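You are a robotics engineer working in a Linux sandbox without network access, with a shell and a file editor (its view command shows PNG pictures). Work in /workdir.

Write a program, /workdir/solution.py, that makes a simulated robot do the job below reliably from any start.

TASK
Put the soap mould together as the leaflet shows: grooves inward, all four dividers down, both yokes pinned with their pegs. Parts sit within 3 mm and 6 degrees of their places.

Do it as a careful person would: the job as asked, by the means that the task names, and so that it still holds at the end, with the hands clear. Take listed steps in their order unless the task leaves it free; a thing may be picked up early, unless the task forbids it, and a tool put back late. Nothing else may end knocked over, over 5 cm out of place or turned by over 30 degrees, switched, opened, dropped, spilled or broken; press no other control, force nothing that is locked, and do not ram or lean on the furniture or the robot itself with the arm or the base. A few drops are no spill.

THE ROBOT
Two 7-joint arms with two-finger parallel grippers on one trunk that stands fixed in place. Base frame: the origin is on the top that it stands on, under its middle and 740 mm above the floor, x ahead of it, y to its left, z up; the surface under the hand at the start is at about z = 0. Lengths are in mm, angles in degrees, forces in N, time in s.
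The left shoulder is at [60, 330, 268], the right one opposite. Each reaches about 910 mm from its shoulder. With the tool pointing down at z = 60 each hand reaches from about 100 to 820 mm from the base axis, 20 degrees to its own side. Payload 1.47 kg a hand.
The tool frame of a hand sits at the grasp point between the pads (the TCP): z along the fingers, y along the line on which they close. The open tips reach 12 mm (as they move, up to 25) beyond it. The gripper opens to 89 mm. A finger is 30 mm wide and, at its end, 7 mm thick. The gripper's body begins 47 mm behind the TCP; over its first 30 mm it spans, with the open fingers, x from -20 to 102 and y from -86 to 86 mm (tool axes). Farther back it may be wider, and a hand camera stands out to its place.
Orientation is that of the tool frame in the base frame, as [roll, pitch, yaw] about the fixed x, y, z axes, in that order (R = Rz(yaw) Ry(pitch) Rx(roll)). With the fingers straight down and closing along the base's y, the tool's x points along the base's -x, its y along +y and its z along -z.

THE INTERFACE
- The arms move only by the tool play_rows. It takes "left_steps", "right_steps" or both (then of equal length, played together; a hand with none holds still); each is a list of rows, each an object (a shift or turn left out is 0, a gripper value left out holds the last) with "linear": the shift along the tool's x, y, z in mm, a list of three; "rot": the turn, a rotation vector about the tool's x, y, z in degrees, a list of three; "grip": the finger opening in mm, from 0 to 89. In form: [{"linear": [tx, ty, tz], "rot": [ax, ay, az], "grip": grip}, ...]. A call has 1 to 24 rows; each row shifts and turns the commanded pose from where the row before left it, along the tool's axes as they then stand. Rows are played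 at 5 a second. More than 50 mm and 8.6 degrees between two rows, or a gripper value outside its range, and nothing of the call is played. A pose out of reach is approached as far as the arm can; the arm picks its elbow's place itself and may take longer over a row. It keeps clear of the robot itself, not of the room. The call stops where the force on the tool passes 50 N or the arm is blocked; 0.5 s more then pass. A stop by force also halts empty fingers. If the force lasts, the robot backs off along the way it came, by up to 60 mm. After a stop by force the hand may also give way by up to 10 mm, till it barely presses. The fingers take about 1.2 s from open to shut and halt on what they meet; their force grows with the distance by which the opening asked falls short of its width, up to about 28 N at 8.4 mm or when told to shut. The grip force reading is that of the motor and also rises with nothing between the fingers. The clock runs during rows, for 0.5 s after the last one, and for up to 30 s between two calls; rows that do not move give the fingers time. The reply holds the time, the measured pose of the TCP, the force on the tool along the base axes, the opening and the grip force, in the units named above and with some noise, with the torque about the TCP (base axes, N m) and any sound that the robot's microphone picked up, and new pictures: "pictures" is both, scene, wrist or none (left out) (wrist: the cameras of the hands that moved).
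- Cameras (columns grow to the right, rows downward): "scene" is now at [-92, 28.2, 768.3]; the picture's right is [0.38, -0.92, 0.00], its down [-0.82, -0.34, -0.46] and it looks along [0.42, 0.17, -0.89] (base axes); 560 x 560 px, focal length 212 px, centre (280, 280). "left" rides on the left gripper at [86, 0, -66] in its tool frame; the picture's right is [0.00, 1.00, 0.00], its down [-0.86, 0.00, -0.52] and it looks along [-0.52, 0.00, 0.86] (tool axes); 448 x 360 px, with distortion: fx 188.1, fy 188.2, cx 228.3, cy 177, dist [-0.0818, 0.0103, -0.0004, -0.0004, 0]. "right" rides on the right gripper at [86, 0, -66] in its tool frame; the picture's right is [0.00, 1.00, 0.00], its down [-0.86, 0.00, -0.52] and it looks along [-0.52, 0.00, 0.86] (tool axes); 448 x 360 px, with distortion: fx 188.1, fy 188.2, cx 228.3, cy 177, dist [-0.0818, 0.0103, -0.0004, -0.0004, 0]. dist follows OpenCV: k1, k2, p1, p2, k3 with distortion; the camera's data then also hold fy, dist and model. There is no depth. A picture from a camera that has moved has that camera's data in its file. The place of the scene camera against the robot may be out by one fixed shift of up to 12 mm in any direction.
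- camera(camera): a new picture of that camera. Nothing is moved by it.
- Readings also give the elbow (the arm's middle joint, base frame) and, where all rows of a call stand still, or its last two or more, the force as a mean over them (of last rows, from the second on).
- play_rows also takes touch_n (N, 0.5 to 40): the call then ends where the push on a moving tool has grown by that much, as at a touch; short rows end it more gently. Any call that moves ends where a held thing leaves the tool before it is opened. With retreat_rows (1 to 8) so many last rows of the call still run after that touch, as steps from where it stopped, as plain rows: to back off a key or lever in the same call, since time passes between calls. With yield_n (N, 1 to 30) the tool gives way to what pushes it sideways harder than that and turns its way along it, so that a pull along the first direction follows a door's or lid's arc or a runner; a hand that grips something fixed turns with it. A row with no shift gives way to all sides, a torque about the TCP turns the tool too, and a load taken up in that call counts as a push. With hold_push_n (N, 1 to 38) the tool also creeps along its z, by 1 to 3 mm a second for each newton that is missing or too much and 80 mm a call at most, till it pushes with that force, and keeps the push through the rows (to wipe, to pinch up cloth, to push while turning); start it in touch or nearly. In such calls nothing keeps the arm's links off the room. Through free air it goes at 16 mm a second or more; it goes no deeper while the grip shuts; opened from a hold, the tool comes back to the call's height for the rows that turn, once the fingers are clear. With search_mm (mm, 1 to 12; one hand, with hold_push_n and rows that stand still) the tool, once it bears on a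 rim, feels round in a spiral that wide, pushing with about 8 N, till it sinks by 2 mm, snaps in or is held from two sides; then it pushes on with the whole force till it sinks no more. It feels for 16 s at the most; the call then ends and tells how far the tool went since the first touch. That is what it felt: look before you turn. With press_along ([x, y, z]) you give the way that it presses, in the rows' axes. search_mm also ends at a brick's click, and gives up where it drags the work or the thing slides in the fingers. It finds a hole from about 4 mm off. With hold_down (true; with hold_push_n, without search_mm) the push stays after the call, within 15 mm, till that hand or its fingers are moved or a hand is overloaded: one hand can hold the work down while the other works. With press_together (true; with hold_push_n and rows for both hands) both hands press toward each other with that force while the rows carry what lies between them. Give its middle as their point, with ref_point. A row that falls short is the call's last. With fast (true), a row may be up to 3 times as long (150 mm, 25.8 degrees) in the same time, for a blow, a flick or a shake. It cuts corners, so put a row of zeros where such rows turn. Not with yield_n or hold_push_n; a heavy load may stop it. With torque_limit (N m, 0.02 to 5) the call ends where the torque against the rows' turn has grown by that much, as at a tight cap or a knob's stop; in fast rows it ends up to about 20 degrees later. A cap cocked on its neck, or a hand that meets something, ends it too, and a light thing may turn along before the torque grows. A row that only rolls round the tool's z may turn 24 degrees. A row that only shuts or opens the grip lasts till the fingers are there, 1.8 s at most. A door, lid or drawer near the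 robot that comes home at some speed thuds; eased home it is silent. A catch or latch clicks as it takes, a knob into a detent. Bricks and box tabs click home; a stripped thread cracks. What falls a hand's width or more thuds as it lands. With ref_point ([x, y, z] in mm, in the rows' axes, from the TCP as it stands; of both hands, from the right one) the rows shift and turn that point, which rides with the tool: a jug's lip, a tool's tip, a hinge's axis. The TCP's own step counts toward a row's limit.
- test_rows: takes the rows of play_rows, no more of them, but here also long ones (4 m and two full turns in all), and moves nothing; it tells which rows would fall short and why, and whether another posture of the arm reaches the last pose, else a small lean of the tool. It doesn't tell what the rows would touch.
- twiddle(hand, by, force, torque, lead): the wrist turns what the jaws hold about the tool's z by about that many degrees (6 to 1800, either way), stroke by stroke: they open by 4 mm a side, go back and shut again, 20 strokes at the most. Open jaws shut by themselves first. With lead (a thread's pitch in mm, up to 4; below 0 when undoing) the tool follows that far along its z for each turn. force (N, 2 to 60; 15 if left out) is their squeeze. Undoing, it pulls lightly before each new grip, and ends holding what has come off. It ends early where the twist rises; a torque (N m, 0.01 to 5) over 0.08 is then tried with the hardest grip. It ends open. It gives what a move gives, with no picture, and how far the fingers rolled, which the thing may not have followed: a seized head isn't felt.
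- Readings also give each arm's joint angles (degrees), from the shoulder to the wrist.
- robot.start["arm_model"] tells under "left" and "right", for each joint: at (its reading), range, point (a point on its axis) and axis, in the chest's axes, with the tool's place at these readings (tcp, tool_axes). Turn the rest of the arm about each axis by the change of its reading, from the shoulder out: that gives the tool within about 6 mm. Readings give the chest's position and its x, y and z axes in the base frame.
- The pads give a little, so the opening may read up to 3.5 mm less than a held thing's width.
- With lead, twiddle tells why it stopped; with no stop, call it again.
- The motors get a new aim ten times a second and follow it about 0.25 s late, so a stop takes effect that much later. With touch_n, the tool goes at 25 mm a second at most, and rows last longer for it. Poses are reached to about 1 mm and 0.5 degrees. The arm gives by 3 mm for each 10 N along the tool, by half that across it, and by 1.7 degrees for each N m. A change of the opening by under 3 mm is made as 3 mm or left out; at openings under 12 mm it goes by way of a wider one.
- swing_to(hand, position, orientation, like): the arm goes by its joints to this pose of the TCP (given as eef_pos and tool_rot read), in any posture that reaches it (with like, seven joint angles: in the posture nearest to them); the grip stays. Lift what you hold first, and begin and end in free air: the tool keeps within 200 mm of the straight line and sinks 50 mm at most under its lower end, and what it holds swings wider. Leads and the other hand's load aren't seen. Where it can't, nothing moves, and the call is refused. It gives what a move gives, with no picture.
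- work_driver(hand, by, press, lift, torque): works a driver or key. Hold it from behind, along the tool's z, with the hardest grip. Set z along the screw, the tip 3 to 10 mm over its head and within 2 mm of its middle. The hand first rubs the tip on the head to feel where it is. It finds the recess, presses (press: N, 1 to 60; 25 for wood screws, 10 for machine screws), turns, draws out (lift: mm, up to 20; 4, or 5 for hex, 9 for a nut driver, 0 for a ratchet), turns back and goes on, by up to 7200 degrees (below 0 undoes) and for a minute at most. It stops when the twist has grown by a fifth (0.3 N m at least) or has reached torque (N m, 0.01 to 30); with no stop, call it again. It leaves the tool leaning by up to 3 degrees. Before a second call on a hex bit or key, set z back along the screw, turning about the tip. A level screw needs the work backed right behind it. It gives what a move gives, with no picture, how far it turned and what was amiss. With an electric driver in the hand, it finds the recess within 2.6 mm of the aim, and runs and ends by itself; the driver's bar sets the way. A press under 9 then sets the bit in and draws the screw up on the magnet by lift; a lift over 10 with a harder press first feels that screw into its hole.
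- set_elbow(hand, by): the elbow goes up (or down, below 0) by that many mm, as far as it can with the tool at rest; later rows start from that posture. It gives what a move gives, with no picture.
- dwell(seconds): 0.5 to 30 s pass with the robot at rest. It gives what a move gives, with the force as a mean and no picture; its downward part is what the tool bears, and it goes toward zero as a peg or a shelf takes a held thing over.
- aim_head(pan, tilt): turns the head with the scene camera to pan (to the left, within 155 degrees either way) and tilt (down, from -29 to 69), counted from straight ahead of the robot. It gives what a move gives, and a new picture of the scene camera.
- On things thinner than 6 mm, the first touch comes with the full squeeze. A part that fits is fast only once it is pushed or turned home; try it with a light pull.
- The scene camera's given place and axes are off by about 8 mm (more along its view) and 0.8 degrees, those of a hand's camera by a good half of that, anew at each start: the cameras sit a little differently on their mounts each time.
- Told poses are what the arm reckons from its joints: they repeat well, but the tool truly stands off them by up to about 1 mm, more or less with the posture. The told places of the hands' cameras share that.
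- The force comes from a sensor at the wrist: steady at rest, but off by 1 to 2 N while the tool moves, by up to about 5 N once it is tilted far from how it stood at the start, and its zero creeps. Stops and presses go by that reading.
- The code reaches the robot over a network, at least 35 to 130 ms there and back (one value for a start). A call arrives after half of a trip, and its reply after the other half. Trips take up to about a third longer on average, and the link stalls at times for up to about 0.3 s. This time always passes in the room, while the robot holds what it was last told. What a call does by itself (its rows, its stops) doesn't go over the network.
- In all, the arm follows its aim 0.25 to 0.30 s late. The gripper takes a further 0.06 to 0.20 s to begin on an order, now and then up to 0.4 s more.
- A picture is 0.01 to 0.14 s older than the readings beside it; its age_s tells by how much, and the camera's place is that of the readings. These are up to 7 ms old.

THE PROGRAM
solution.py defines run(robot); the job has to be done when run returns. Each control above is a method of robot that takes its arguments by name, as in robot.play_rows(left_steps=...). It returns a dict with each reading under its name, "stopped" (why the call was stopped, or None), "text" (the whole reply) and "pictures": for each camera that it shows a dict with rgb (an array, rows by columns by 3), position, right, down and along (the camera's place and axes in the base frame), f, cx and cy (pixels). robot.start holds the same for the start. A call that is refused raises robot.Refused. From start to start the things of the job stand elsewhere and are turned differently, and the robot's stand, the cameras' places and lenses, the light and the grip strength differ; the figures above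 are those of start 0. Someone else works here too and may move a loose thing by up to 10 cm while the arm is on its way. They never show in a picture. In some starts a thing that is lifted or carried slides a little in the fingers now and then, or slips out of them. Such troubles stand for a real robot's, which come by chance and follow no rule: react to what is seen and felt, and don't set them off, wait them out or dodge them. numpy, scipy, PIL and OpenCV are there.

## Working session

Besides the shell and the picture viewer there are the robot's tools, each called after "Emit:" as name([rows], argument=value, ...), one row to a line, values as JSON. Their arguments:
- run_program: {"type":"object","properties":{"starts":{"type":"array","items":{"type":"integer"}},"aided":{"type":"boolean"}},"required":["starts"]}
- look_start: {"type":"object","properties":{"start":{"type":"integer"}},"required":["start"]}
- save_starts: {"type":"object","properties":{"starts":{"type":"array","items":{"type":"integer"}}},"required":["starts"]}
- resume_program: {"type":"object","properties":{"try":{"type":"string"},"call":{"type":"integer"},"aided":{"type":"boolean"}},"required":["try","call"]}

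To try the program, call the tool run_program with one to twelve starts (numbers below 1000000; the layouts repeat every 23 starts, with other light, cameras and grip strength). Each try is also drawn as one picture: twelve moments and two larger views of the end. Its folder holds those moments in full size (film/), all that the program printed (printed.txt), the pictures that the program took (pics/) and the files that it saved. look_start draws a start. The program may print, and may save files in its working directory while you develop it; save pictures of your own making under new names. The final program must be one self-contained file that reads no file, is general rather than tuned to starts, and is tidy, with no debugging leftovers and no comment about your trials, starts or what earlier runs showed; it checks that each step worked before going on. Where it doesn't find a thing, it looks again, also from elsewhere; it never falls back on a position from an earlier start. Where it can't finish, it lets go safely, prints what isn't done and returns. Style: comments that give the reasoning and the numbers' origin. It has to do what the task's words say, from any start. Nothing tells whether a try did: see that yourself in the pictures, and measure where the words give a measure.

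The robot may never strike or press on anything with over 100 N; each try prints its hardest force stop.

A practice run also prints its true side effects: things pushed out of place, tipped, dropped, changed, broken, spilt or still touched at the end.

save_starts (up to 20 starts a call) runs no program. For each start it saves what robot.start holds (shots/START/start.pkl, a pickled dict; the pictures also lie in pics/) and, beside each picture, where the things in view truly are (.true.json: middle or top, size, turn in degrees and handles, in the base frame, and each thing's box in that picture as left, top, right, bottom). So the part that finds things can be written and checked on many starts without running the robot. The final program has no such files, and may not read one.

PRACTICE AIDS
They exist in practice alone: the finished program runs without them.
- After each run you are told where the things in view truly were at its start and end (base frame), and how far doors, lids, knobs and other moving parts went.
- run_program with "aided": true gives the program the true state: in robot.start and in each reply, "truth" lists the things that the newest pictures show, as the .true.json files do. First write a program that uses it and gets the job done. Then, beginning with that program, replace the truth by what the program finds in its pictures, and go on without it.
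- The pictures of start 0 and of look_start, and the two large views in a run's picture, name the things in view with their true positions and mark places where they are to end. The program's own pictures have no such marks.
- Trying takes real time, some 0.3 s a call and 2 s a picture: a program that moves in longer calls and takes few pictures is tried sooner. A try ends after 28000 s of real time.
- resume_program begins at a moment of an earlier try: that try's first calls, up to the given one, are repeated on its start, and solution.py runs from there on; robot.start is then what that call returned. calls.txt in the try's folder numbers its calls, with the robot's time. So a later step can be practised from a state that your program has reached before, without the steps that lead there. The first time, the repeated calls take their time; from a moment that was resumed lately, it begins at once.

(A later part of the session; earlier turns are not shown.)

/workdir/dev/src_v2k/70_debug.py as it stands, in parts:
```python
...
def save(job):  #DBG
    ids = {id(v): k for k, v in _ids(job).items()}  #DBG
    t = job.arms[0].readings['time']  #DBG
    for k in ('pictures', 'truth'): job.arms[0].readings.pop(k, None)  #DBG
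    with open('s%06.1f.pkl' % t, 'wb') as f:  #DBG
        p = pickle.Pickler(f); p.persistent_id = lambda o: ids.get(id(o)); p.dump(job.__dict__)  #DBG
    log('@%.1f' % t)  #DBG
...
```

```bash
cd /workdir; cat dev/verify.py; cat > dev/ends4.txt <<'E'
424|269 -68 -150|s 291 -108 44 -150;e 359 -17 48 30;y 179 -121 76 -150;p 179 -122 86 -107;s 247 -29 44 30;e 179 -121 48 30;y 360 -17 76 -150;p 359 -18 86 101;d 252 -78 58 30;d 218 -98 58 -151;d 320 -40 58 -150;d 286 -59 58 30
425|353 103 58|s 391 79 44 -122;e 297 15 48 58;y 407 192 76 -122;p 407 193 86 172;s 314 127 44 58;e 407 192 48 58;y 298 14 76 -122;p 298 14 86 -101;d 363 119 58 -122;d 322 53 58 -122;d 384 153 58 -122;d 343 86 58 58
426|294 313 93|s 340 315 44 -87;e 300 209 48 -87;y 300 209 76 93;p 300 209 86 -59;s 249 311 44 93;e 289 417 48 93;y 289 416 76 -87;p 289 416 86 180;d 295 293 58 -87;d 291 371 58 -87;d 293 332 58 -87;d 297 255 58 -87
427|241 170 175|s 237 125 44 175;e 345 162 48 -5;y 138 180 76 -5;p 138 179 86 -72;s 246 216 44 -5;e 137 180 48 175;y 346 162 76 -5;p 345 162 86 -143;d 183 176 58 -5;d 222 172 58 175;d 299 166 58 -5;d 261 169 58 -5
428|222 304 82|s 177 311 44 82;e 206 201 48 -98;y 206 202 76 82;p 237 408 86 -159;s 267 298 44 -98;e 237 407 48 -98;y 237 408 76 -98;p 206 202 86 152;d 213 246 58 81;d 224 324 58 82;d 230 362 58 82;d 219 285 58 82
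429|280 116 -93|s 235 119 44 87;e 287 220 48 -93;y 287 220 76 87;p 275 12 86 -42;s 325 113 44 -93;e 275 12 48 87;y 275 12 76 -93;p 287 220 86 -4;d 279 97 58 -93;d 283 175 58 -94;d 277 58 58 86;d 281 135 58 -93
430|298 275 160|s 314 317 44 -20;e 200 311 48 159;y 396 238 76 -20;p 201 311 86 167;s 282 232 44 160;e 395 238 48 159;y 201 311 76 -20;p 396 239 86 -121;d 316 268 58 -21;d 352 255 58 159;d 279 281 58 159;d 243 294 58 159
431|255 -117 2|s 257 -163 44 -178;e 152 -120 48 2;y 360 -114 76 2;p 360 -114 86 -169;s 254 -72 44 2;e 360 -114 48 -178;y 152 -120 76 -178;p 152 -120 86 80;d 198 -119 58 2;d 314 -116 58 2;d 236 -118 58 2;d 275 -117 58 2
432|239 211 -104|s 283 199 44 -104;e 215 109 48 -104;y 214 109 76 76;p 266 312 86 24;s 195 222 44 76;e 265 311 48 76;y 265 312 76 -104;p 215 109 86 147;d 235 192 58 -104;d 225 154 58 -105;d 254 267 58 -104;d 244 229 58 -104
433|173 -99 105|s 217 -87 44 -75;e 200 -199 48 105;y 199 -199 76 -75;p 200 -199 86 -48;s 129 -110 44 104;e 147 2 48 -75;y 148 2 76 -75;p 148 2 86 -71;d 168 -80 58 -75;d 177 -117 58 -75;d 157 -42 58 -75;d 188 -155 58 -75
434|334 6 -117|s 374 -15 44 -117;e 286 -87 48 -117;y 382 98 76 -117;p 286 -88 86 58;s 293 26 44 63;e 382 98 48 -117;y 286 -87 76 62;p 382 98 86 -116;d 325 -12 58 -117;d 361 57 58 63;d 342 22 58 -117;d 306 -46 58 -117
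435|245 231 -81|s 290 237 44 -81;e 229 333 48 99;y 229 333 76 -81;p 230 333 86 112;s 200 224 44 99;y 260 128 76 -81;p 261 128 86 117;d 236 288 58 -82;d 242 250 58 -81;d 248 211 58 -81;d 254 173 58 -82
E
python dev/verify.py dev/ends4.txt; python - <<'E'
import glob
from PIL import Image
fs=sorted(glob.glob('/workdir/runs/066_start435/pics/*.png'),key=lambda f:int(f.split('/')[-1].split('_')[0]))
print([f.split('/')[-1] for f in fs[-18:]])
sel=[fs[k] for k in (-15,-12,-2,-1)]
c=Image.new('RGB',(1344,1080))
for i,f in enumerate(sel): c.paste(Image.open(f).convert('RGB').point(lambda v:255*(v/255)**.7).resize((672,540),Image.LANCZOS),(i%2*672,i//2*540))
c.save('/workdir/dev/a.png')
E
```

```text
import sys, numpy as np
# per line: start | base x y yaw | kind x y z yaw ; ...
Z=dict(s=44,e=48,d=58,y=76,p=86)
PL=dict(s=[(0,45.5),(0,-45.5)],e=[(104.2,0),(-104.2,0)],y=[(104.2,0),(-104.2,0)],p=[(104.2,0),(-104.2,0)],d=[(x,0) for x in(-58.5,-19.5,19.5,58.5)])
w=lambda a,p:(a+p/2)%p-p/2
for line in open(sys.argv[1]):
    if not line.strip(): continue
    s,b,rest=line.split('|'); bx,by,ba=map(float,b.split()); c,n=np.cos(np.radians(ba)),np.sin(np.radians(ba))
    used=set(); D=A=0; inward=True
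    for it in rest.split(';'):
        k,x,y,z,a=it.split(); x,y,z,a=map(float,(x,y,z,a))
        u,v=c*(x-bx)+n*(y-by),-n*(x-bx)+c*(y-by)
        d=[np.linalg.norm([u-p[0],v-p[1],z-Z[k]]) for p in PL[k]]; i=int(np.argmin(d)); used.add((k,i)); D=max(D,d[i])
        if k=='s': e=abs(w(a-ba-(0 if v>0 else 180),360)); inward&=e<6; A=max(A,e)
        elif k!='p': A=max(A,abs(w(a-ba,180)))
    print(s,'places filled',len(used),'of 12, worst %.1f mm, %.0f deg,'%(D,A),'grooves inward' if inward else 'WRONG', 'OK' if len(used)==12 and D<=3 and A<=6 and inward else 'FAIL')
424 places filled 12 of 12, worst 2.1 mm, 1 deg, grooves inward OK
425 places filled 12 of 12, worst 2.0 mm, 0 deg, grooves inward OK
426 places filled 12 of 12, worst 1.2 mm, 0 deg, grooves inward OK
427 places filled 12 of 12, worst 1.6 mm, 0 deg, grooves inward OK
428 places filled 12 of 12, worst 1.9 mm, 1 deg, grooves inward OK
429 places filled 12 of 12, worst 1.5 mm, 1 deg, grooves inward OK
430 places filled 12 of 12, worst 1.6 mm, 1 deg, grooves inward OK
431 places filled 12 of 12, worst 1.5 mm, 0 deg, grooves inward OK
432 places filled 12 of 12, worst 1.8 mm, 1 deg, grooves inward OK
433 places filled 12 of 12, worst 2.0 mm, 1 deg, grooves inward OK
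434 places filled 12 of 12, worst 1.6 mm, 1 deg, grooves inward OK
435 places filled 11 of 12, worst 1.6 mm, 1 deg, grooves inward FAIL
['343_left.png', '353_left.png', '356_left.png', '363_left.png', '369_left.png', '379_left.png', '381_left.png', '388_left.png', '397_right.png', '406_right.png', '408_right.png', '416_right.png', '425_left.png', '435_left.png', '437_left.png', '444_left.png', '449_left.png', '453_left.png']
```

View /workdir/dev/a.png

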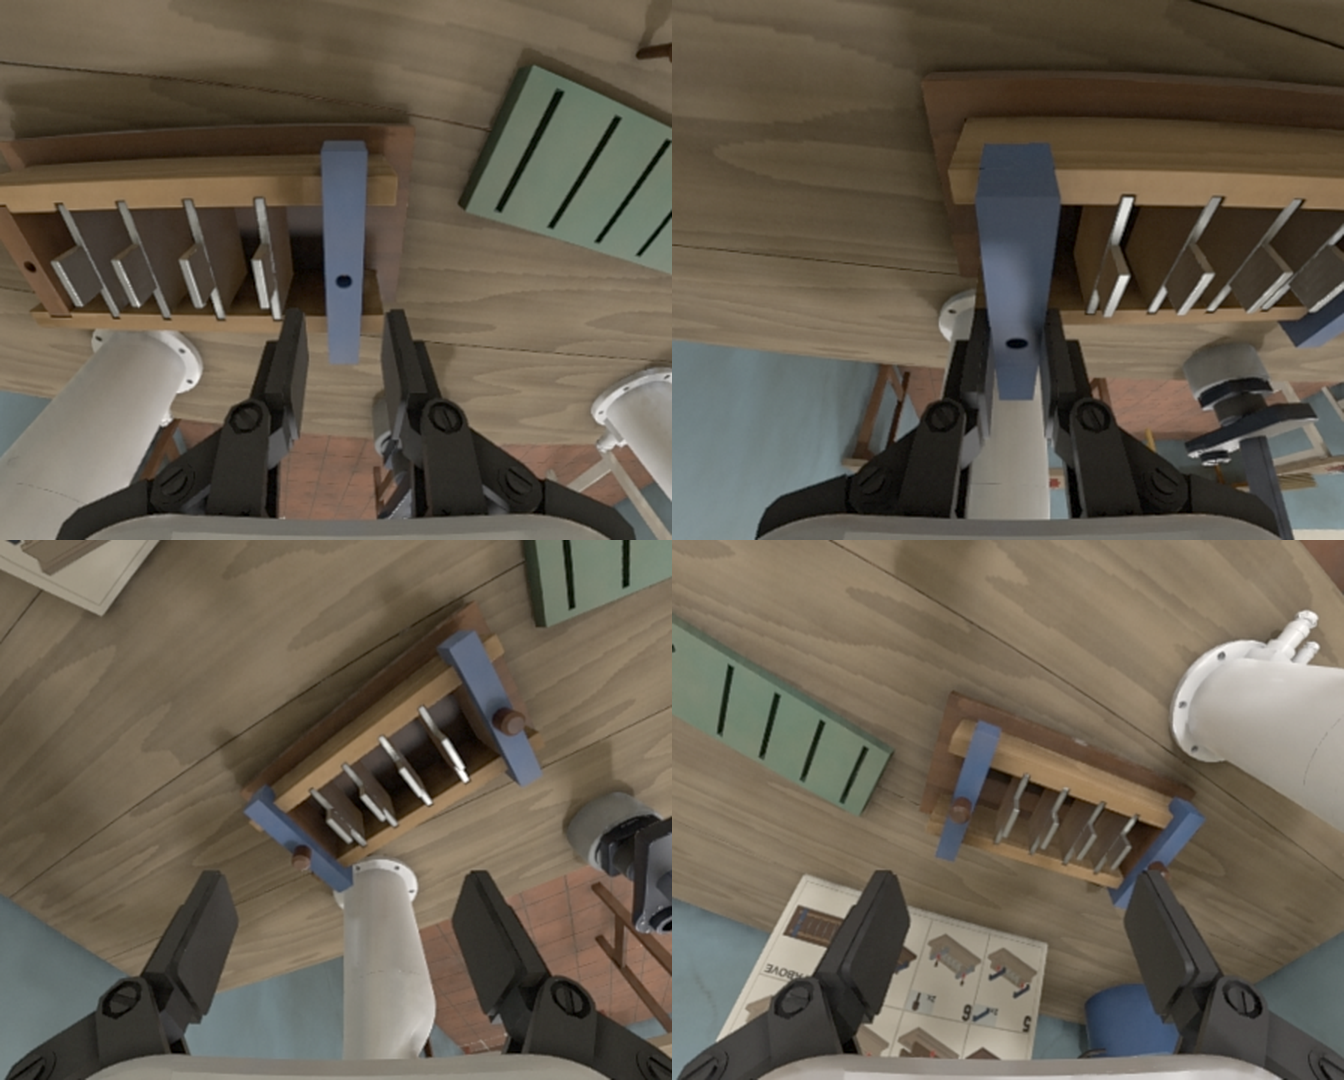

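```bash
cd /workdir; cmp solution.py dev/solution_v2k.py && echo same; wc -l solution.py; ls runs/066_start435/pics | tail -60 | tr '\n' ' '; echo; cat runs/066_start435/printed.txt | tail -30
```

```text
same
2216 solution.py
234_left.json 234_left.png 244_left.json 244_left.png 246_left.json 246_left.png 265_left.json 265_left.png 271_left.json 271_left.png 280_left.json 280_left.png 282_left.json 282_left.png 302_left.json 302_left.png 307_left.json 307_left.png 316_left.json 316_left.png 319_left.json 319_left.png 338_left.json 338_left.png 343_left.json 343_left.png 353_left.json 353_left.png 356_left.json 356_left.png 363_left.json 363_left.png 369_left.json 369_left.png 379_left.json 379_left.png 381_left.json 381_left.png 388_left.json 388_left.png 397_right.json 397_right.png 406_right.json 406_right.png 408_right.json 408_right.png 416_right.json 416_right.png 425_left.json 425_left.png 435_left.json 435_left.png 437_left.json 437_left.png 444_left.json 444_left.png 449_left.json 449_left.png 453_left.json 453_left.png 
The mould is put together.
```

```bash
cd /workdir; cat dev/verify.py; echo ------; tail -30 dev/ends4.txt | cut -c1-600
```

```text
import sys, numpy as np
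# per line: start | base x y yaw | kind x y z yaw ; ...
Z=dict(s=44,e=48,d=58,y=76,p=86)
PL=dict(s=[(0,45.5),(0,-45.5)],e=[(104.2,0),(-104.2,0)],y=[(104.2,0),(-104.2,0)],p=[(104.2,0),(-104.2,0)],d=[(x,0) for x in(-58.5,-19.5,19.5,58.5)])
w=lambda a,p:(a+p/2)%p-p/2
for line in open(sys.argv[1]):
    if not line.strip(): continue
    s,b,rest=line.split('|'); bx,by,ba=map(float,b.split()); c,n=np.cos(np.radians(ba)),np.sin(np.radians(ba))
    used=set(); D=A=0; inward=True
    for it in rest.split(';'):
        k,x,y,z,a=it.split(); x,y,z,a=map(float,(x,y,z,a))
        u,v=c*(x-bx)+n*(y-by),-n*(x-bx)+c*(y-by)
        d=[np.linalg.norm([u-p[0],v-p[1],z-Z[k]]) for p in PL[k]]; i=int(np.argmin(d)); used.add((k,i)); D=max(D,d[i])
        if k=='s': e=abs(w(a-ba-(0 if v>0 else 180),360)); inward&=e<6; A=max(A,e)
        elif k!='p': A=max(A,abs(w(a-ba,180)))
    print(s,'places filled',len(used),'of 12, worst %.1f mm, %.0f deg,'%(D,A),'grooves inward' if inward else 'WRONG', 'OK' if len(used)==12 and D<=3 and A<=6 and inward else 'FAIL')
------
424|269 -68 -150|s 291 -108 44 -150;e 359 -17 48 30;y 179 -121 76 -150;p 179 -122 86 -107;s 247 -29 44 30;e 179 -121 48 30;y 360 -17 76 -150;p 359 -18 86 101;d 252 -78 58 30;d 218 -98 58 -151;d 320 -40 58 -150;d 286 -59 58 30
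425|353 103 58|s 391 79 44 -122;e 297 15 48 58;y 407 192 76 -122;p 407 193 86 172;s 314 127 44 58;e 407 192 48 58;y 298 14 76 -122;p 298 14 86 -101;d 363 119 58 -122;d 322 53 58 -122;d 384 153 58 -122;d 343 86 58 58
426|294 313 93|s 340 315 44 -87;e 300 209 48 -87;y 300 209 76 93;p 300 209 86 -59;s 249 311 44 93;e 289 417 48 93;y 289 416 76 -87;p 289 416 86 180;d 295 293 58 -87;d 291 371 58 -87;d 293 332 58 -87;d 297 255 58 -87
427|241 170 175|s 237 125 44 175;e 345 162 48 -5;y 138 180 76 -5;p 138 179 86 -72;s 246 216 44 -5;e 137 180 48 175;y 346 162 76 -5;p 345 162 86 -143;d 183 176 58 -5;d 222 172 58 175;d 299 166 58 -5;d 261 169 58 -5
428|222 304 82|s 177 311 44 82;e 206 201 48 -98;y 206 202 76 82;p 237 408 86 -159;s 267 298 44 -98;e 237 407 48 -98;y 237 408 76 -98;p 206 202 86 152;d 213 246 58 81;d 224 324 58 82;d 230 362 58 82;d 219 285 58 82
429|280 116 -93|s 235 119 44 87;e 287 220 48 -93;y 287 220 76 87;p 275 12 86 -42;s 325 113 44 -93;e 275 12 48 87;y 275 12 76 -93;p 287 220 86 -4;d 279 97 58 -93;d 283 175 58 -94;d 277 58 58 86;d 281 135 58 -93
430|298 275 160|s 314 317 44 -20;e 200 311 48 159;y 396 238 76 -20;p 201 311 86 167;s 282 232 44 160;e 395 238 48 159;y 201 311 76 -20;p 396 239 86 -121;d 316 268 58 -21;d 352 255 58 159;d 279 281 58 159;d 243 294 58 159
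431|255 -117 2|s 257 -163 44 -178;e 152 -120 48 2;y 360 -114 76 2;p 360 -114 86 -169;s 254 -72 44 2;e 360 -114 48 -178;y 152 -120 76 -178;p 152 -120 86 80;d 198 -119 58 2;d 314 -116 58 2;d 236 -118 58 2;d 275 -117 58 2
432|239 211 -104|s 283 199 44 -104;e 215 109 48 -104;y 214 109 76 76;p 266 312 86 24;s 195 222 44 76;e 265 311 48 76;y 265 312 76 -104;p 215 109 86 147;d 235 192 58 -104;d 225 154 58 -105;d 254 267 58 -104;d 244 229 58 -104
433|173 -99 105|s 217 -87 44 -75;e 200 -199 48 105;y 199 -199 76 -75;p 200 -199 86 -48;s 129 -110 44 104;e 147 2 48 -75;y 148 2 76 -75;p 148 2 86 -71;d 168 -80 58 -75;d 177 -117 58 -75;d 157 -42 58 -75;d 188 -155 58 -75
434|334 6 -117|s 374 -15 44 -117;e 286 -87 48 -117;y 382 98 76 -117;p 286 -88 86 58;s 293 26 44 63;e 382 98 48 -117;y 286 -87 76 62;p 382 98 86 -116;d 325 -12 58 -117;d 361 57 58 63;d 342 22 58 -117;d 306 -46 58 -117
435|245 231 -81|s 290 237 44 -81;e 229 333 48 99;y 229 333 76 -81;p 230 333 86 112;s 200 224 44 99;y 260 128 76 -81;p 261 128 86 117;d 236 288 58 -82;d 242 250 58 -81;d 248 211 58 -81;d 254 173 58 -82
```

```bash
cd /workdir; python -c "
from PIL import Image, ImageDraw
names=['388_left','397_right','406_right','416_right','425_left','435_left']
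names=['319_left','338_left','343_left','353_left','356_left','363_left']
W,H=448,360
im=Image.new('RGB',(W*3,H*2))
for i,n in enumerate(names):
    a=Image.open('runs/066_start435/pics/%s.png'%n).convert('RGB'); ImageDraw.Draw(a).text((4,4),n,fill=(255,255,0)); im.paste(a,((i%3)*W,(i//3)*H))
im.save('dev/a.png')
"
```

```text
(no output)
```

View /workdir/dev/a.png

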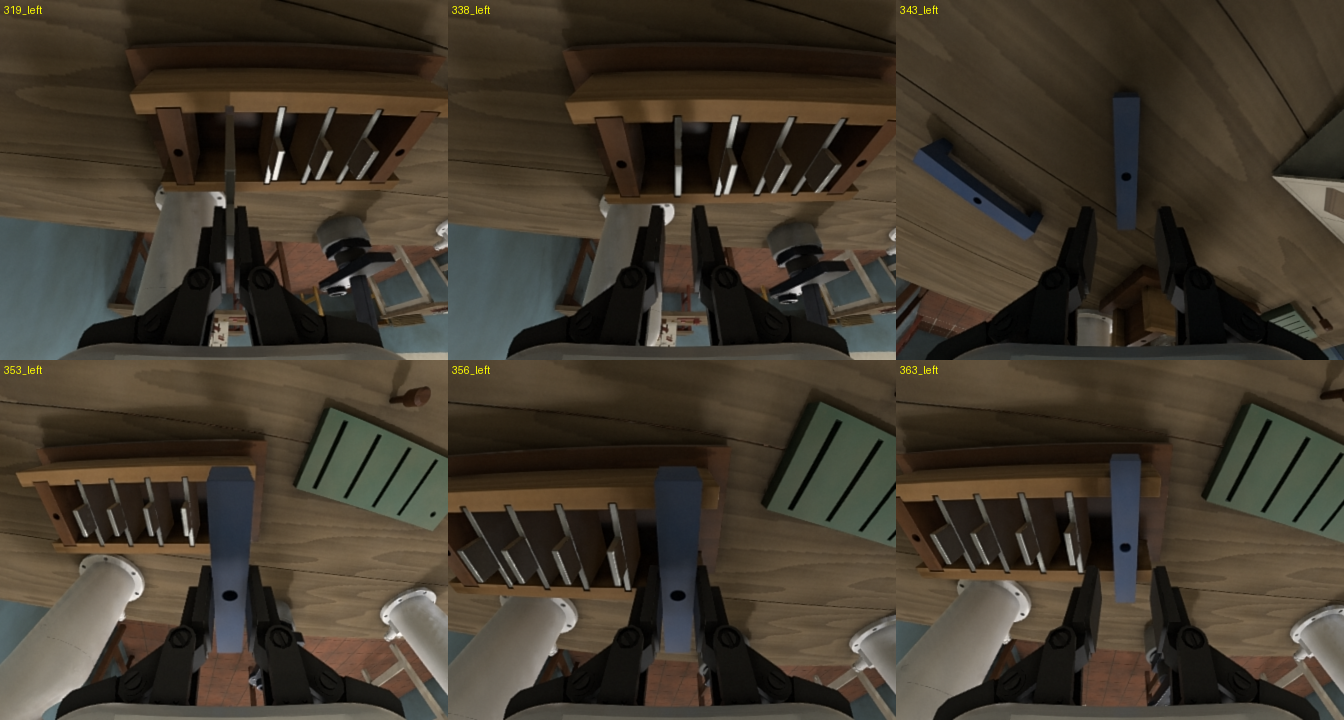

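Emit:
run_program(starts=[436,437,438,439,440,441,442,443,444,445,446])

```text
start 436: the program ran to its end; ended at 786 s after 426 calls; force stops 0; side effects: none; picture: runs/067_start436/film.png
truly, at the start (base frame, mm): mould base middle [181.0, 55.0, 10.0], turned -95.0 degrees; grooved side middle [187.0, 414.0, 33.0], turned 103.0 degrees; end block middle [343.0, 336.0, 28.0], turned -116.0 degrees; blue yoke middle [416.0, 436.0, 15.0], turned -113.0 degrees; locking peg middle [206.0, -279.0, 25.0], turned 121.0 degrees; grooved side middle [266.0, -286.0, 33.0], turned -88.0 degrees; end block middle [343.0, -5.0, 28.0], turned 26.0 degrees; blue yoke middle [380.0, 232.0, 15.0], turned -62.0 degrees; locking peg middle [505.0, -304.0, 25.0], turned 137.0 degrees; divider middle [404.0, -113.0, 42.0], turned -98.0 degrees; divider middle [397.0, -163.0, 42.0], turned -98.0 degrees; divider middle [390.0, -212.0, 42.0], turned -98.0 degrees; divider middle [383.0, -262.0, 42.0], turned -98.0 degrees; divider holder middle [389.0, -217.0, 9.0], turned -98.0 degrees; leaflet middle [629.0, 63.0, 133.0], turned -94.0 degrees
truly, at the end (base frame, mm): mould base middle [182.0, 49.0, 10.0], turned -95.0 degrees; grooved side middle [136.0, 53.0, 44.0], turned 85.0 degrees; end block middle [190.0, 153.0, 48.0], turned -95.0 degrees; blue yoke middle [190.0, 154.0, 76.0], turned -95.0 degrees; locking peg middle [190.0, 153.0, 86.0], turned 90.0 degrees; grooved side middle [227.0, 45.0, 44.0], turned -95.0 degrees; end block middle [174.0, -54.0, 48.0], turned -95.0 degrees; blue yoke middle [174.0, -54.0, 76.0], turned -95.0 degrees; locking peg middle [175.0, -54.0, 86.0], turned 137.0 degrees; divider middle [183.0,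 69.0, 58.0], turned -95.0 degrees; divider middle [180.0, 30.0, 58.0], turned -95.0 degrees; divider middle [186.0, 108.0, 58.0], turned -95.0 degrees; divider middle [176.0, -9.0, 58.0], turned -95.0 degrees; divider holder middle [389.0, -217.0, 9.0], turned -98.0 degrees
The mould is put together.

start 437: the program ran to its end; ended at 805 s after 433 calls; force stops 0; side effects: none; picture: runs/067_start437/film.png
truly, at the start (base frame, mm): mould base middle [322.0, 222.0, 10.0], turned -77.0 degrees; grooved side middle [242.0, 544.0, 33.0], turned 92.0 degrees; end block middle [163.0, 220.0, 28.0], turned 12.0 degrees; locking peg middle [291.0, 26.0, 25.0], turned -107.0 degrees; grooved side middle [141.0, -55.0, 33.0], turned -92.0 degrees; end block middle [423.0, 469.0, 28.0], turned 1.0 degrees; blue yoke middle [346.0, 574.0, 15.0], turned -162.0 degrees; locking peg middle [470.0, -63.0, 25.0], turned -29.0 degrees; divider middle [337.0, -49.0, 42.0], turned -81.0 degrees; divider middle [344.0, -98.0, 42.0], turned -81.0 degrees; divider middle [352.0, -147.0, 42.0], turned -81.0 degrees; divider middle [360.0, -197.0, 42.0], turned -81.0 degrees; leaflet middle [599.0, 236.0, 133.0], turned -85.0 degrees; divider holder middle [353.0, -152.0, 9.0], turned -81.0 degrees; soap pot middle [630.0, 690.0, 65.0], turned -82.0 degrees
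truly, at the end (base frame, mm): mould base middle [326.0, 223.0, 10.0], turned -78.0 degrees; grooved side middle [370.0, 232.0, 44.0], turned -78.0 degrees; end block middle [303.0, 324.0, 48.0], turned 102.0 degrees; blue yoke middle [303.0, 324.0, 76.0], turned 102.0 degrees; locking peg middle [304.0, 324.0, 86.0], turned -4.0 degrees; grooved side middle [281.0, 213.0, 44.0], turned 102.0 degrees; end block middle [348.0, 121.0, 48.0], turned -78.0 degrees; blue yoke middle [348.0, 121.0, 76.0], turned 102.0 degrees; locking peg middle [348.0, 121.0, 86.0], turned 71.0 degrees; divider middle [330.0, 203.0, 58.0], turned -78.0 degrees; divider middle [321.0, 241.0, 58.0], turned -78.0 degrees; divider middle [338.0, 165.0, 58.0], turned 102.0 degrees; divider middle [312.0, 279.0, 58.0], turned -78.0 degrees; leaflet middle [599.0, 236.0, 133.0], turned -85.0 degrees; divider holder middle [353.0, -153.0, 9.0], turned -81.0 degrees
Trying again: the grooved side does not show where it was.
The mould is put together.

start 438: the program ran to its end; ended at 854 s after 450 calls; force stops 0; side effects: none; picture: runs/067_start438/film.png
truly, at the start (base frame, mm): mould base middle [231.0, -117.0, 10.0], turned -176.0 degrees; grooved side middle [282.0, 299.0, 33.0], turned 79.0 degrees; end block middle [401.0, 275.0, 28.0], turned 105.0 degrees; blue yoke middle [432.0, 124.0, 15.0], turned 3.0 degrees; grooved side middle [247.0, -408.0, 33.0], turned -90.0 degrees; end block middle [165.0, 137.0, 28.0], turned -86.0 degrees; blue yoke middle [460.0, 420.0, 15.0], turned -25.0 degrees; locking peg middle [499.0, -363.0, 25.0], turned 5.0 degrees; divider middle [350.0, -299.0, 42.0], turned -89.0 degrees; divider middle [350.0,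 -349.0, 42.0], turned -89.0 degrees; divider middle [351.0, -399.0, 42.0], turned -89.0 degrees; divider middle [351.0, -449.0, 42.0], turned -89.0 degrees; leaflet middle [606.0, -106.0, 133.0], turned -94.0 degrees; divider holder middle [351.0, -404.0, 9.0], turned -89.0 degrees
truly, at the end (base frame, mm): mould base middle [232.0, -114.0, 10.0], turned -177.0 degrees; grooved side middle [230.0, -69.0, 44.0], turned 4.0 degrees; end block middle [336.0, -108.0, 48.0], turned 3.0 degrees; blue yoke middle [337.0, -108.0, 76.0], turned -176.0 degrees; locking peg middle [128.0, -121.0, 86.0], turned -109.0 degrees; grooved side middle [235.0, -160.0, 44.0], turned -176.0 degrees; end block middle [129.0, -121.0, 48.0], turned -177.0 degrees; blue yoke middle [128.0, -120.0, 76.0], turned 3.0 degrees; locking peg middle [337.0, -108.0, 86.0], turned 40.0 degrees; divider middle [175.0, -118.0, 58.0], turned 3.0 degrees; divider middle [291.0, -110.0, 58.0], turned -177.0 degrees; divider middle [213.0, -116.0, 58.0], turned 3.0 degrees; divider middle [252.0, -113.0, 58.0], turned 3.0 degrees; soap pot middle [630.0, 440.0, 65.0], turned -82.0 degrees
Trying again: the yoke does not show where it was.
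The mould is put together.

start 439: the program ran to its end; ended at 821 s after 442 calls; force stops 0; side effects: none; picture: runs/067_start439/film.png
truly, at the start (base frame, mm): mould base middle [240.0, 16.0, 10.0], turned -89.0 degrees; grooved side middle [249.0, 366.0, 33.0], turned 96.0 degrees; end block middle [36.0, 216.0, 28.0], turned -170.0 degrees; blue yoke middle [449.0, 241.0, 15.0], turned 57.0 degrees; grooved side middle [176.0, -308.0, 33.0], turned -80.0 degrees; end block middle [391.0, 131.0, 28.0], turned 59.0 degrees; blue yoke middle [291.0, 548.0, 15.0], turned 77.0 degrees; divider middle [442.0, -122.0, 42.0], turned -100.0 degrees; divider middle [434.0, -171.0, 42.0], turned -100.0 degrees; divider middle [426.0, -220.0, 42.0], turned -100.0 degrees; divider middle [417.0, -270.0, 42.0], turned -100.0 degrees; divider holder middle [425.0, -225.0, 9.0], turned -100.0 degrees; leaflet middle [634.0, -77.0, 133.0], turned -95.0 degrees
truly, at the end (base frame, mm): mould base middle [240.0, 16.0, 10.0], turned -89.0 degrees; grooved side middle [285.0, 16.0, 44.0], turned -89.0 degrees; end block middle [238.0, 120.0, 48.0], turned -89.0 degrees; blue yoke middle [242.0, -88.0, 76.0], turned -89.0 degrees; locking peg middle [237.0, 120.0, 86.0], turned 173.0 degrees; grooved side middle [194.0, 15.0, 44.0], turned 91.0 degrees; end block middle [242.0, -88.0, 48.0], turned -89.0 degrees; blue yoke middle [237.0, 120.0, 76.0], turned 91.0 degrees; locking peg middle [242.0, -88.0, 86.0], turned 158.0 degrees; divider middle [239.0, 35.0, 58.0], turned -89.0 degrees; divider middle [241.0, -43.0, 58.0], turned -89.0 degrees; divider middle [238.0, 74.0, 58.0], turned -89.0 degrees; divider middle [239.0, -4.0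, 58.0], turned -89.0 degrees; divider holder middle [425.0, -225.0, 9.0], turned -100.0 degrees; soap pot middle [630.0, 490.0, 65.0], turned -82.0 degrees
The mould is put together.

start 440: the program ran to its end; ended at 759 s after 423 calls; force stops 0; side effects: none; picture: runs/067_start440/film.png
truly, at the start (base frame, mm): mould base middle [287.0, 132.0, 10.0], turned -90.0 degrees; grooved side middle [237.0, 452.0, 33.0], turned 98.0 degrees; end block middle [154.0, 127.0, 28.0], turned 42.0 degrees; blue yoke middle [415.0, 397.0, 15.0], turned 106.0 degrees; locking peg middle [205.0, -253.0, 25.0], turned 168.0 degrees; grooved side middle [127.0, -116.0, 33.0], turned -70.0 degrees; end block middle [405.0, 262.0, 28.0], turned -169.0 degrees; blue yoke middle [413.0, 527.0, 15.0], turned 93.0 degrees; locking peg middle [443.0, -261.0, 25.0], turned -174.0 degrees; divider middle [336.0, -102.0, 42.0], turned -92.0 degrees; divider middle [334.0, -152.0, 42.0], turned -92.0 degrees; divider middle [332.0, -202.0, 42.0], turned -92.0 degrees; divider middle [330.0, -252.0, 42.0], turned -92.0 degrees; leaflet middle [619.0, 178.0, 133.0], turned -92.0 degrees; divider holder middle [332.0, -207.0, 9.0], turned -92.0 degrees; soap pot middle [630.0, 590.0, 65.0], turned -82.0 degrees
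truly, at the end (base frame, mm): mould base middle [289.0, 130.0, 10.0], turned -91.0 degrees; grooved side middle [335.0, 129.0, 44.0], turned -91.0 degrees; end block middle [288.0, 26.0, 48.0], turned 89.0 degrees; blue yoke middle [288.0, 26.0, 76.0], turned 89.0 degrees; grooved side middle [244.0, 131.0, 44.0], turned 89.0 degrees; end block middle [291.0, 234.0, 48.0], turned 89.0 degrees; blue yoke middle [291.0, 234.0, 76.0], turned -91.0 degrees; locking peg middle [289.0, 26.0, 86.0], turned -176.0 degrees; divider middle [289.0, 111.0, 58.0], turned -91.0 degrees; divider middle [290.0, 189.0, 58.0], turned -91.0 degrees; divider middle [288.0, 72.0, 58.0], turned 89.0 degrees; divider middle [289.0, 150.0, 58.0], turned -91.0 degrees; divider holder middle [332.0, -207.0, 9.0], turned -92.0 degrees; leaflet middle [619.0, 178.0, 133.0], turned -92.0 degrees
The mould is put together.

start 441: the program ran to its end; ended at 896 s after 477 calls; force stops 0; side effects: none; picture: runs/067_start441/film.png
truly, at the start (base frame, mm): mould base middle [242.0, 16.0, 10.0], turned -93.0 degrees; grooved side middle [250.0, 315.0, 33.0], turned 99.0 degrees; end block middle [358.0, -76.0, 28.0], turned -168.0 degrees; blue yoke middle [413.0, 153.0, 15.0], turned -36.0 degrees; locking peg middle [412.0, -185.0, 25.0], turned 9.0 degrees; grooved side middle [185.0, -329.0, 33.0], turned -84.0 degrees; end block middle [461.0, 276.0, 28.0], turned -178.0 degrees; blue yoke middle [357.0, 401.0, 15.0], turned -132.0 degrees; locking peg middle [441.0, -348.0, 25.0], turned -80.0 degrees; divider middle [329.0, -224.0, 42.0], turned -93.0 degrees; divider middle [327.0, -273.0, 42.0], turned -93.0 degrees; divider middle [325.0, -323.0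, 42.0], turned -93.0 degrees; divider middle [323.0, -373.0, 42.0], turned -93.0 degrees; leaflet middle [629.0, 16.0, 133.0], turned -91.0 degrees; divider holder middle [325.0, -328.0, 9.0], turned -93.0 degrees
truly, at the end (base frame, mm): mould base middle [247.0, 14.0, 10.0], turned -94.0 degrees; grooved side middle [292.0, 11.0, 44.0], turned -93.0 degrees; end block middle [253.0, 118.0, 48.0], turned 86.0 degrees; blue yoke middle [241.0, -90.0, 76.0], turned 87.0 degrees; locking peg middle [241.0, -90.0, 86.0], turned 156.0 degrees; grooved side middle [201.0, 17.0, 44.0], turned 87.0 degrees; end block middle [241.0, -90.0, 48.0], turned 86.0 degrees; blue yoke middle [253.0, 117.0, 76.0], turned -93.0 degrees; locking peg middle [253.0, 118.0, 86.0], turned -83.0 degrees; divider middle [246.0, -5.0, 58.0], turned -94.0 degrees; divider middle [250.0, 72.0, 58.0], turned -94.0 degrees; divider middle [248.0, 34.0, 58.0], turned -94.0 degrees; divider middle [243.0, -44.0, 58.0], turned -94.0 degrees; divider holder middle [325.0, -328.0, 9.0], turned -93.0 degrees; leaflet middle [629.0, 16.0, 133.0], turned -91.0 degrees
Trying again: the grooved side did not go down.
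The mould is put together.

start 442: the program ran to its end; ended at 1080 s after 522 calls; force stops 0; side effects: none; picture: runs/067_start442/film.png
truly, at the start (base frame, mm): mould base middle [313.0, 276.0, 10.0], turned -7.0 degrees; grooved side middle [129.0, 530.0, 33.0], turned 89.0 degrees; end block middle [407.0, 520.0, 28.0], turned -77.0 degrees; blue yoke middle [73.0, 503.0, 15.0], turned 17.0 degrees; locking peg middle [240.0, 154.0, 25.0], turned 108.0 degrees; grooved side middle [166.0, -23.0, 33.0], turned -101.0 degrees; end block middle [435.0, 444.0, 28.0], turned -163.0 degrees; blue yoke middle [418.0, 726.0, 15.0], turned 48.0 degrees; locking peg middle [498.0, 135.0, 25.0], turned -46.0 degrees; divider middle [442.0, 63.0, 42.0], turned -108.0 degrees; divider middle [427.0, 16.0, 42.0], turned -108.0 degrees; divider middle [411.0, -32.0, 42.0], turned -108.0 degrees; divider middle [396.0, -80.0, 42.0], turned -108.0 degrees; divider holder middle [410.0, -37.0, 9.0], turned -108.0 degrees; leaflet middle [608.0, 377.0, 133.0], turned -91.0 degrees
truly, at the end (base frame, mm): mould base middle [315.0, 275.0, 10.0], turned -8.0 degrees; grooved side middle [321.0, 320.0, 44.0], turned -8.0 degrees; end block middle [212.0, 288.0, 48.0], turned -7.0 degrees; blue yoke middle [213.0, 288.0, 76.0], turned 173.0 degrees; locking peg middle [213.0, 288.0, 86.0], turned 179.0 degrees; grooved side middle [309.0, 230.0, 44.0], turned 172.0 degrees; end block middle [418.0, 261.0, 48.0], turned 173.0 degrees; blue yoke middle [419.0, 261.0, 76.0], turned -8.0 degrees; locking peg middle [419.0, 261.0, 86.0], turned -19.0 degrees; divider middle [258.0, 283.0, 58.0], turned 173.0 degrees; divider middle [296.0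, 278.0, 58.0], turned -8.0 degrees; divider middle [373.0, 267.0, 58.0], turned -8.0 degrees; divider middle [335.0, 272.0, 58.0], turned -8.0 degrees; leaflet middle [608.0, 377.0, 133.0], turned -91.0 degrees; divider holder middle [410.0, -37.0, 9.0], turned -108.0 degrees
Trying again: the end block has slipped out of the fingers.
Trying again: the end block does not show where it was.
The mould is put together.

start 443: the program ran to its end; ended at 831 s after 444 calls; force stops 0; side effects: none; picture: runs/067_start443/film.png
truly, at the start (base frame, mm): mould base middle [176.0, 14.0, 10.0], turned -99.0 degrees; grooved side middle [215.0, 358.0, 33.0], turned 88.0 degrees; end block middle [154.0, 283.0, 28.0], turned -29.0 degrees; blue yoke middle [406.0, 315.0, 15.0], turned -101.0 degrees; locking peg middle [90.0, -216.0, 25.0], turned -9.0 degrees; grooved side middle [241.0, -324.0, 33.0], turned -108.0 degrees; end block middle [418.0, 167.0, 28.0], turned 40.0 degrees; blue yoke middle [307.0, 422.0, 15.0], turned 146.0 degrees; locking peg middle [369.0, -109.0, 25.0], turned 112.0 degrees; divider middle [387.0, -211.0, 42.0], turned -92.0 degrees; divider middle [385.0, -261.0, 42.0], turned -92.0 degrees; divider middle [384.0, -311.0, 42.0], turned -92.0 degrees; divider middle [383.0, -361.0, 42.0], turned -92.0 degrees; divider holder middle [384.0, -316.0, 9.0], turned -92.0 degrees; leaflet middle [640.0, -78.0, 133.0], turned -90.0 degrees; soap pot middle [630.0, 490.0, 65.0], turned -82.0 degrees
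truly, at the end (base frame, mm): mould base middle [180.0, 14.0, 10.0], turned -100.0 degrees; grooved side middle [136.0, 22.0, 44.0], turned 80.0 degrees; end block middle [199.0, 117.0, 48.0], turned 80.0 degrees; blue yoke middle [199.0, 117.0, 76.0], turned 80.0 degrees; locking peg middle [199.0, 117.0, 86.0], turned -44.0 degrees; grooved side middle [225.0, 6.0, 44.0], turned -100.0 degrees; end block middle [163.0, -89.0, 48.0], turned -100.0 degrees; blue yoke middle [162.0, -88.0, 76.0], turned 80.0 degrees; locking peg middle [163.0, -89.0, 86.0], turned 15.0 degrees; divider middle [184.0, 33.0, 58.0], turned -100.0 degrees; divider middle [190.0, 72.0, 58.0], turned -100.0 degrees; divider middle [170.0, -43.0, 58.0], turned -100.0 degrees; divider middle [177.0, -5.0, 58.0], turned -100.0 degrees
The mould is put together.

start 444: the program ran to its end; ended at 828 s after 426 calls; force stops 0; side effects: none; picture: runs/067_start444/film.png
truly, at the start (base frame, mm): mould base middle [304.0, 49.0, 10.0], turned -17.0 degrees; grooved side middle [239.0, 467.0, 33.0], turned 88.0 degrees; end block middle [182.0, 232.0, 28.0], turned -90.0 degrees; blue yoke middle [408.0, 511.0, 15.0], turned -178.0 degrees; locking peg middle [172.0, -106.0, 25.0], turned -8.0 degrees; grooved side middle [235.0, -220.0, 33.0], turned -90.0 degrees; end block middle [394.0, 234.0, 28.0], turned 131.0 degrees; locking peg middle [86.0, -168.0, 25.0], turned -162.0 degrees; divider middle [328.0, -130.0, 42.0], turned -73.0 degrees; divider middle [343.0, -178.0, 42.0], turned -73.0 degrees; divider middle [358.0, -226.0, 42.0], turned -73.0 degrees; divider middle [372.0, -273.0, 42.0], turned -73.0 degrees; divider holder middle [359.0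, -230.0, 9.0], turned -73.0 degrees; leaflet middle [641.0, 180.0, 133.0], turned -91.0 degrees
truly, at the end (base frame, mm): mould base middle [304.0, 49.0, 10.0], turned -18.0 degrees; grooved side middle [291.0, 5.0, 44.0], turned 163.0 degrees; end block middle [205.0, 80.0, 48.0], turned 162.0 degrees; blue yoke middle [405.0, 18.0, 76.0], turned 163.0 degrees; locking peg middle [405.0, 19.0, 86.0], turned 73.0 degrees; grooved side middle [318.0, 92.0, 44.0], turned -17.0 degrees; end block middle [404.0, 19.0, 48.0], turned 163.0 degrees; blue yoke middle [206.0, 80.0, 76.0], turned 162.0 degrees; locking peg middle [206.0, 80.0, 86.0], turned 157.0 degrees; divider middle [323.0, 43.0, 58.0], turned 163.0 degrees; divider middle [249.0, 67.0, 58.0], turned -17.0 degrees; divider middle [286.0, 55.0, 58.0], turned -18.0 degrees; divider middle [360.0, 32.0, 58.0], turned -18.0 degrees; divider holder middle [359.0, -230.0, 9.0], turned -73.0 degrees; leaflet middle [641.0, 180.0, 133.0], turned -91.0 degrees
The mould is put together.

start 445: the program ran to its end; ended at 826 s after 439 calls; force stops 0; side effects: none; picture: runs/067_start445/film.png
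truly, at the start (base frame, mm): mould base middle [305.0, 118.0, 10.0], turned 1.0 degrees; grooved side middle [247.0, 491.0, 33.0], turned 65.0 degrees; end block middle [324.0, 260.0, 28.0], turned 131.0 degrees; blue yoke middle [402.0, 413.0, 15.0], turned -176.0 degrees; locking peg middle [265.0, -40.0, 25.0], turned -45.0 degrees; grooved side middle [284.0, -199.0, 33.0], turned -89.0 degrees; end block middle [196.0, 289.0, 28.0], turned -53.0 degrees; blue yoke middle [416.0, 620.0, 15.0], turned -75.0 degrees; locking peg middle [99.0, -4.0, 25.0], turned -173.0 degrees; divider middle [412.0, -137.0, 42.0], turned -103.0 degrees; divider middle [401.0, -186.0, 42.0], turned -103.0 degrees; divider middle [390.0, -234.0, 42.0], turned -103.0 degrees; divider middle [379.0, -283.0, 42.0], turned -103.0 degrees; leaflet middle [645.0, 165.0, 133.0], turned -87.0 degrees; divider holder middle [388.0, -239.0, 9.0], turned -103.0 degrees
truly, at the end (base frame, mm): mould base middle [304.0, 117.0, 10.0], turned 1.0 degrees; grooved side middle [304.0, 163.0, 44.0], turned 1.0 degrees; end block middle [408.0, 118.0, 48.0], turned -179.0 degrees; blue yoke middle [408.0, 118.0, 76.0], turned -179.0 degrees; locking peg middle [409.0, 118.0, 86.0], turned -46.0 degrees; grooved side middle [304.0, 72.0, 44.0], turned -179.0 degrees; end block middle [200.0, 116.0, 48.0], turned -179.0 degrees; blue yoke middle [201.0, 116.0, 76.0], turned -179.0 degrees; locking peg middle [200.0, 116.0, 86.0], turned 144.0 degrees; divider middle [284.0, 117.0, 58.0], turned 1.0 degrees; divider middle [362.0, 119.0, 58.0], turned 1.0 degrees; divider middle [246.0, 117.0, 58.0], turned 1.0 degrees; divider middle [324.0, 118.0, 58.0], turned 1.0 degrees; leaflet middle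 [645.0, 165.0, 133.0], turned -87.0 degrees; divider holder middle [388.0, -239.0, 9.0], turned -103.0 degrees
Trying again: the fingers did not get hold of the yoke.
The mould is put together.

start 446: the program ran to its end; ended at 918 s after 495 calls; force stops 0; side effects: none; picture: runs/067_start446/film.png
truly, at the start (base frame, mm): mould base middle [303.0, -110.0, 10.0], turned -154.0 degrees; grooved side middle [319.0, 196.0, 33.0], turned 79.0 degrees; end block middle [419.0, 198.0, 28.0], turned -26.0 degrees; blue yoke middle [23.0, 167.0, 15.0], turned -61.0 degrees; locking peg middle [397.0, -593.0, 25.0], turned 167.0 degrees; grooved side middle [236.0, -435.0, 33.0], turned -88.0 degrees; end block middle [432.0, 76.0, 28.0], turned -102.0 degrees; blue yoke middle [288.0, 423.0, 15.0], turned -53.0 degrees; locking peg middle [480.0, -358.0, 25.0], turned 110.0 degrees; divider middle [342.0, -304.0, 42.0], turned -97.0 degrees; divider middle [336.0, -354.0, 42.0], turned -97.0 degrees; divider middle [330.0, -403.0, 42.0], turned -97.0 degrees; divider middle [323.0, -453.0, 42.0], turned -97.0 degrees; divider holder middle [329.0, -408.0, 9.0], turned -97.0 degrees; leaflet middle [632.0, -122.0, 133.0], turned -87.0 degrees
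truly, at the end (base frame, mm): mould base middle [305.0, -107.0, 10.0], turned -155.0 degrees; grooved side middle [285.0, -66.0, 44.0], turned 25.0 degrees; end block middle [399.0, -63.0, 48.0], turned -155.0 degrees; blue yoke middle [211.0, -152.0, 76.0], turned 25.0 degrees; locking peg middle [399.0, -63.0, 86.0], turned 162.0 degrees; grooved side middle [324.0, -149.0, 44.0], turned -155.0 degrees; end block middle [211.0, -153.0, 48.0], turned 25.0 degrees; blue yoke middle [399.0, -63.0, 76.0], turned -155.0 degrees; locking peg middle [211.0, -153.0, 86.0], turned -179.0 degrees; divider middle [251.0, -132.0, 58.0], turned -155.0 degrees; divider middle [286.0, -115.0, 58.0], turned -155.0 degrees; divider middle [357.0, -83.0, 58.0], turned -155.0 degrees; divider middle [322.0, -99.0, 58.0], turned -155.0 degrees; soap pot middle [630.0, 390.0, 65.0], turned -82.0 degrees; divider holder middle [329.0, -408.0, 9.0], turned -97.0 degrees; leaflet middle [632.0, -122.0, 133.0], turned -87.0 degrees
Trying again: the grooved side did not go down.
Trying again: the grooved side has slipped out of the fingers.
The mould is put together.
```

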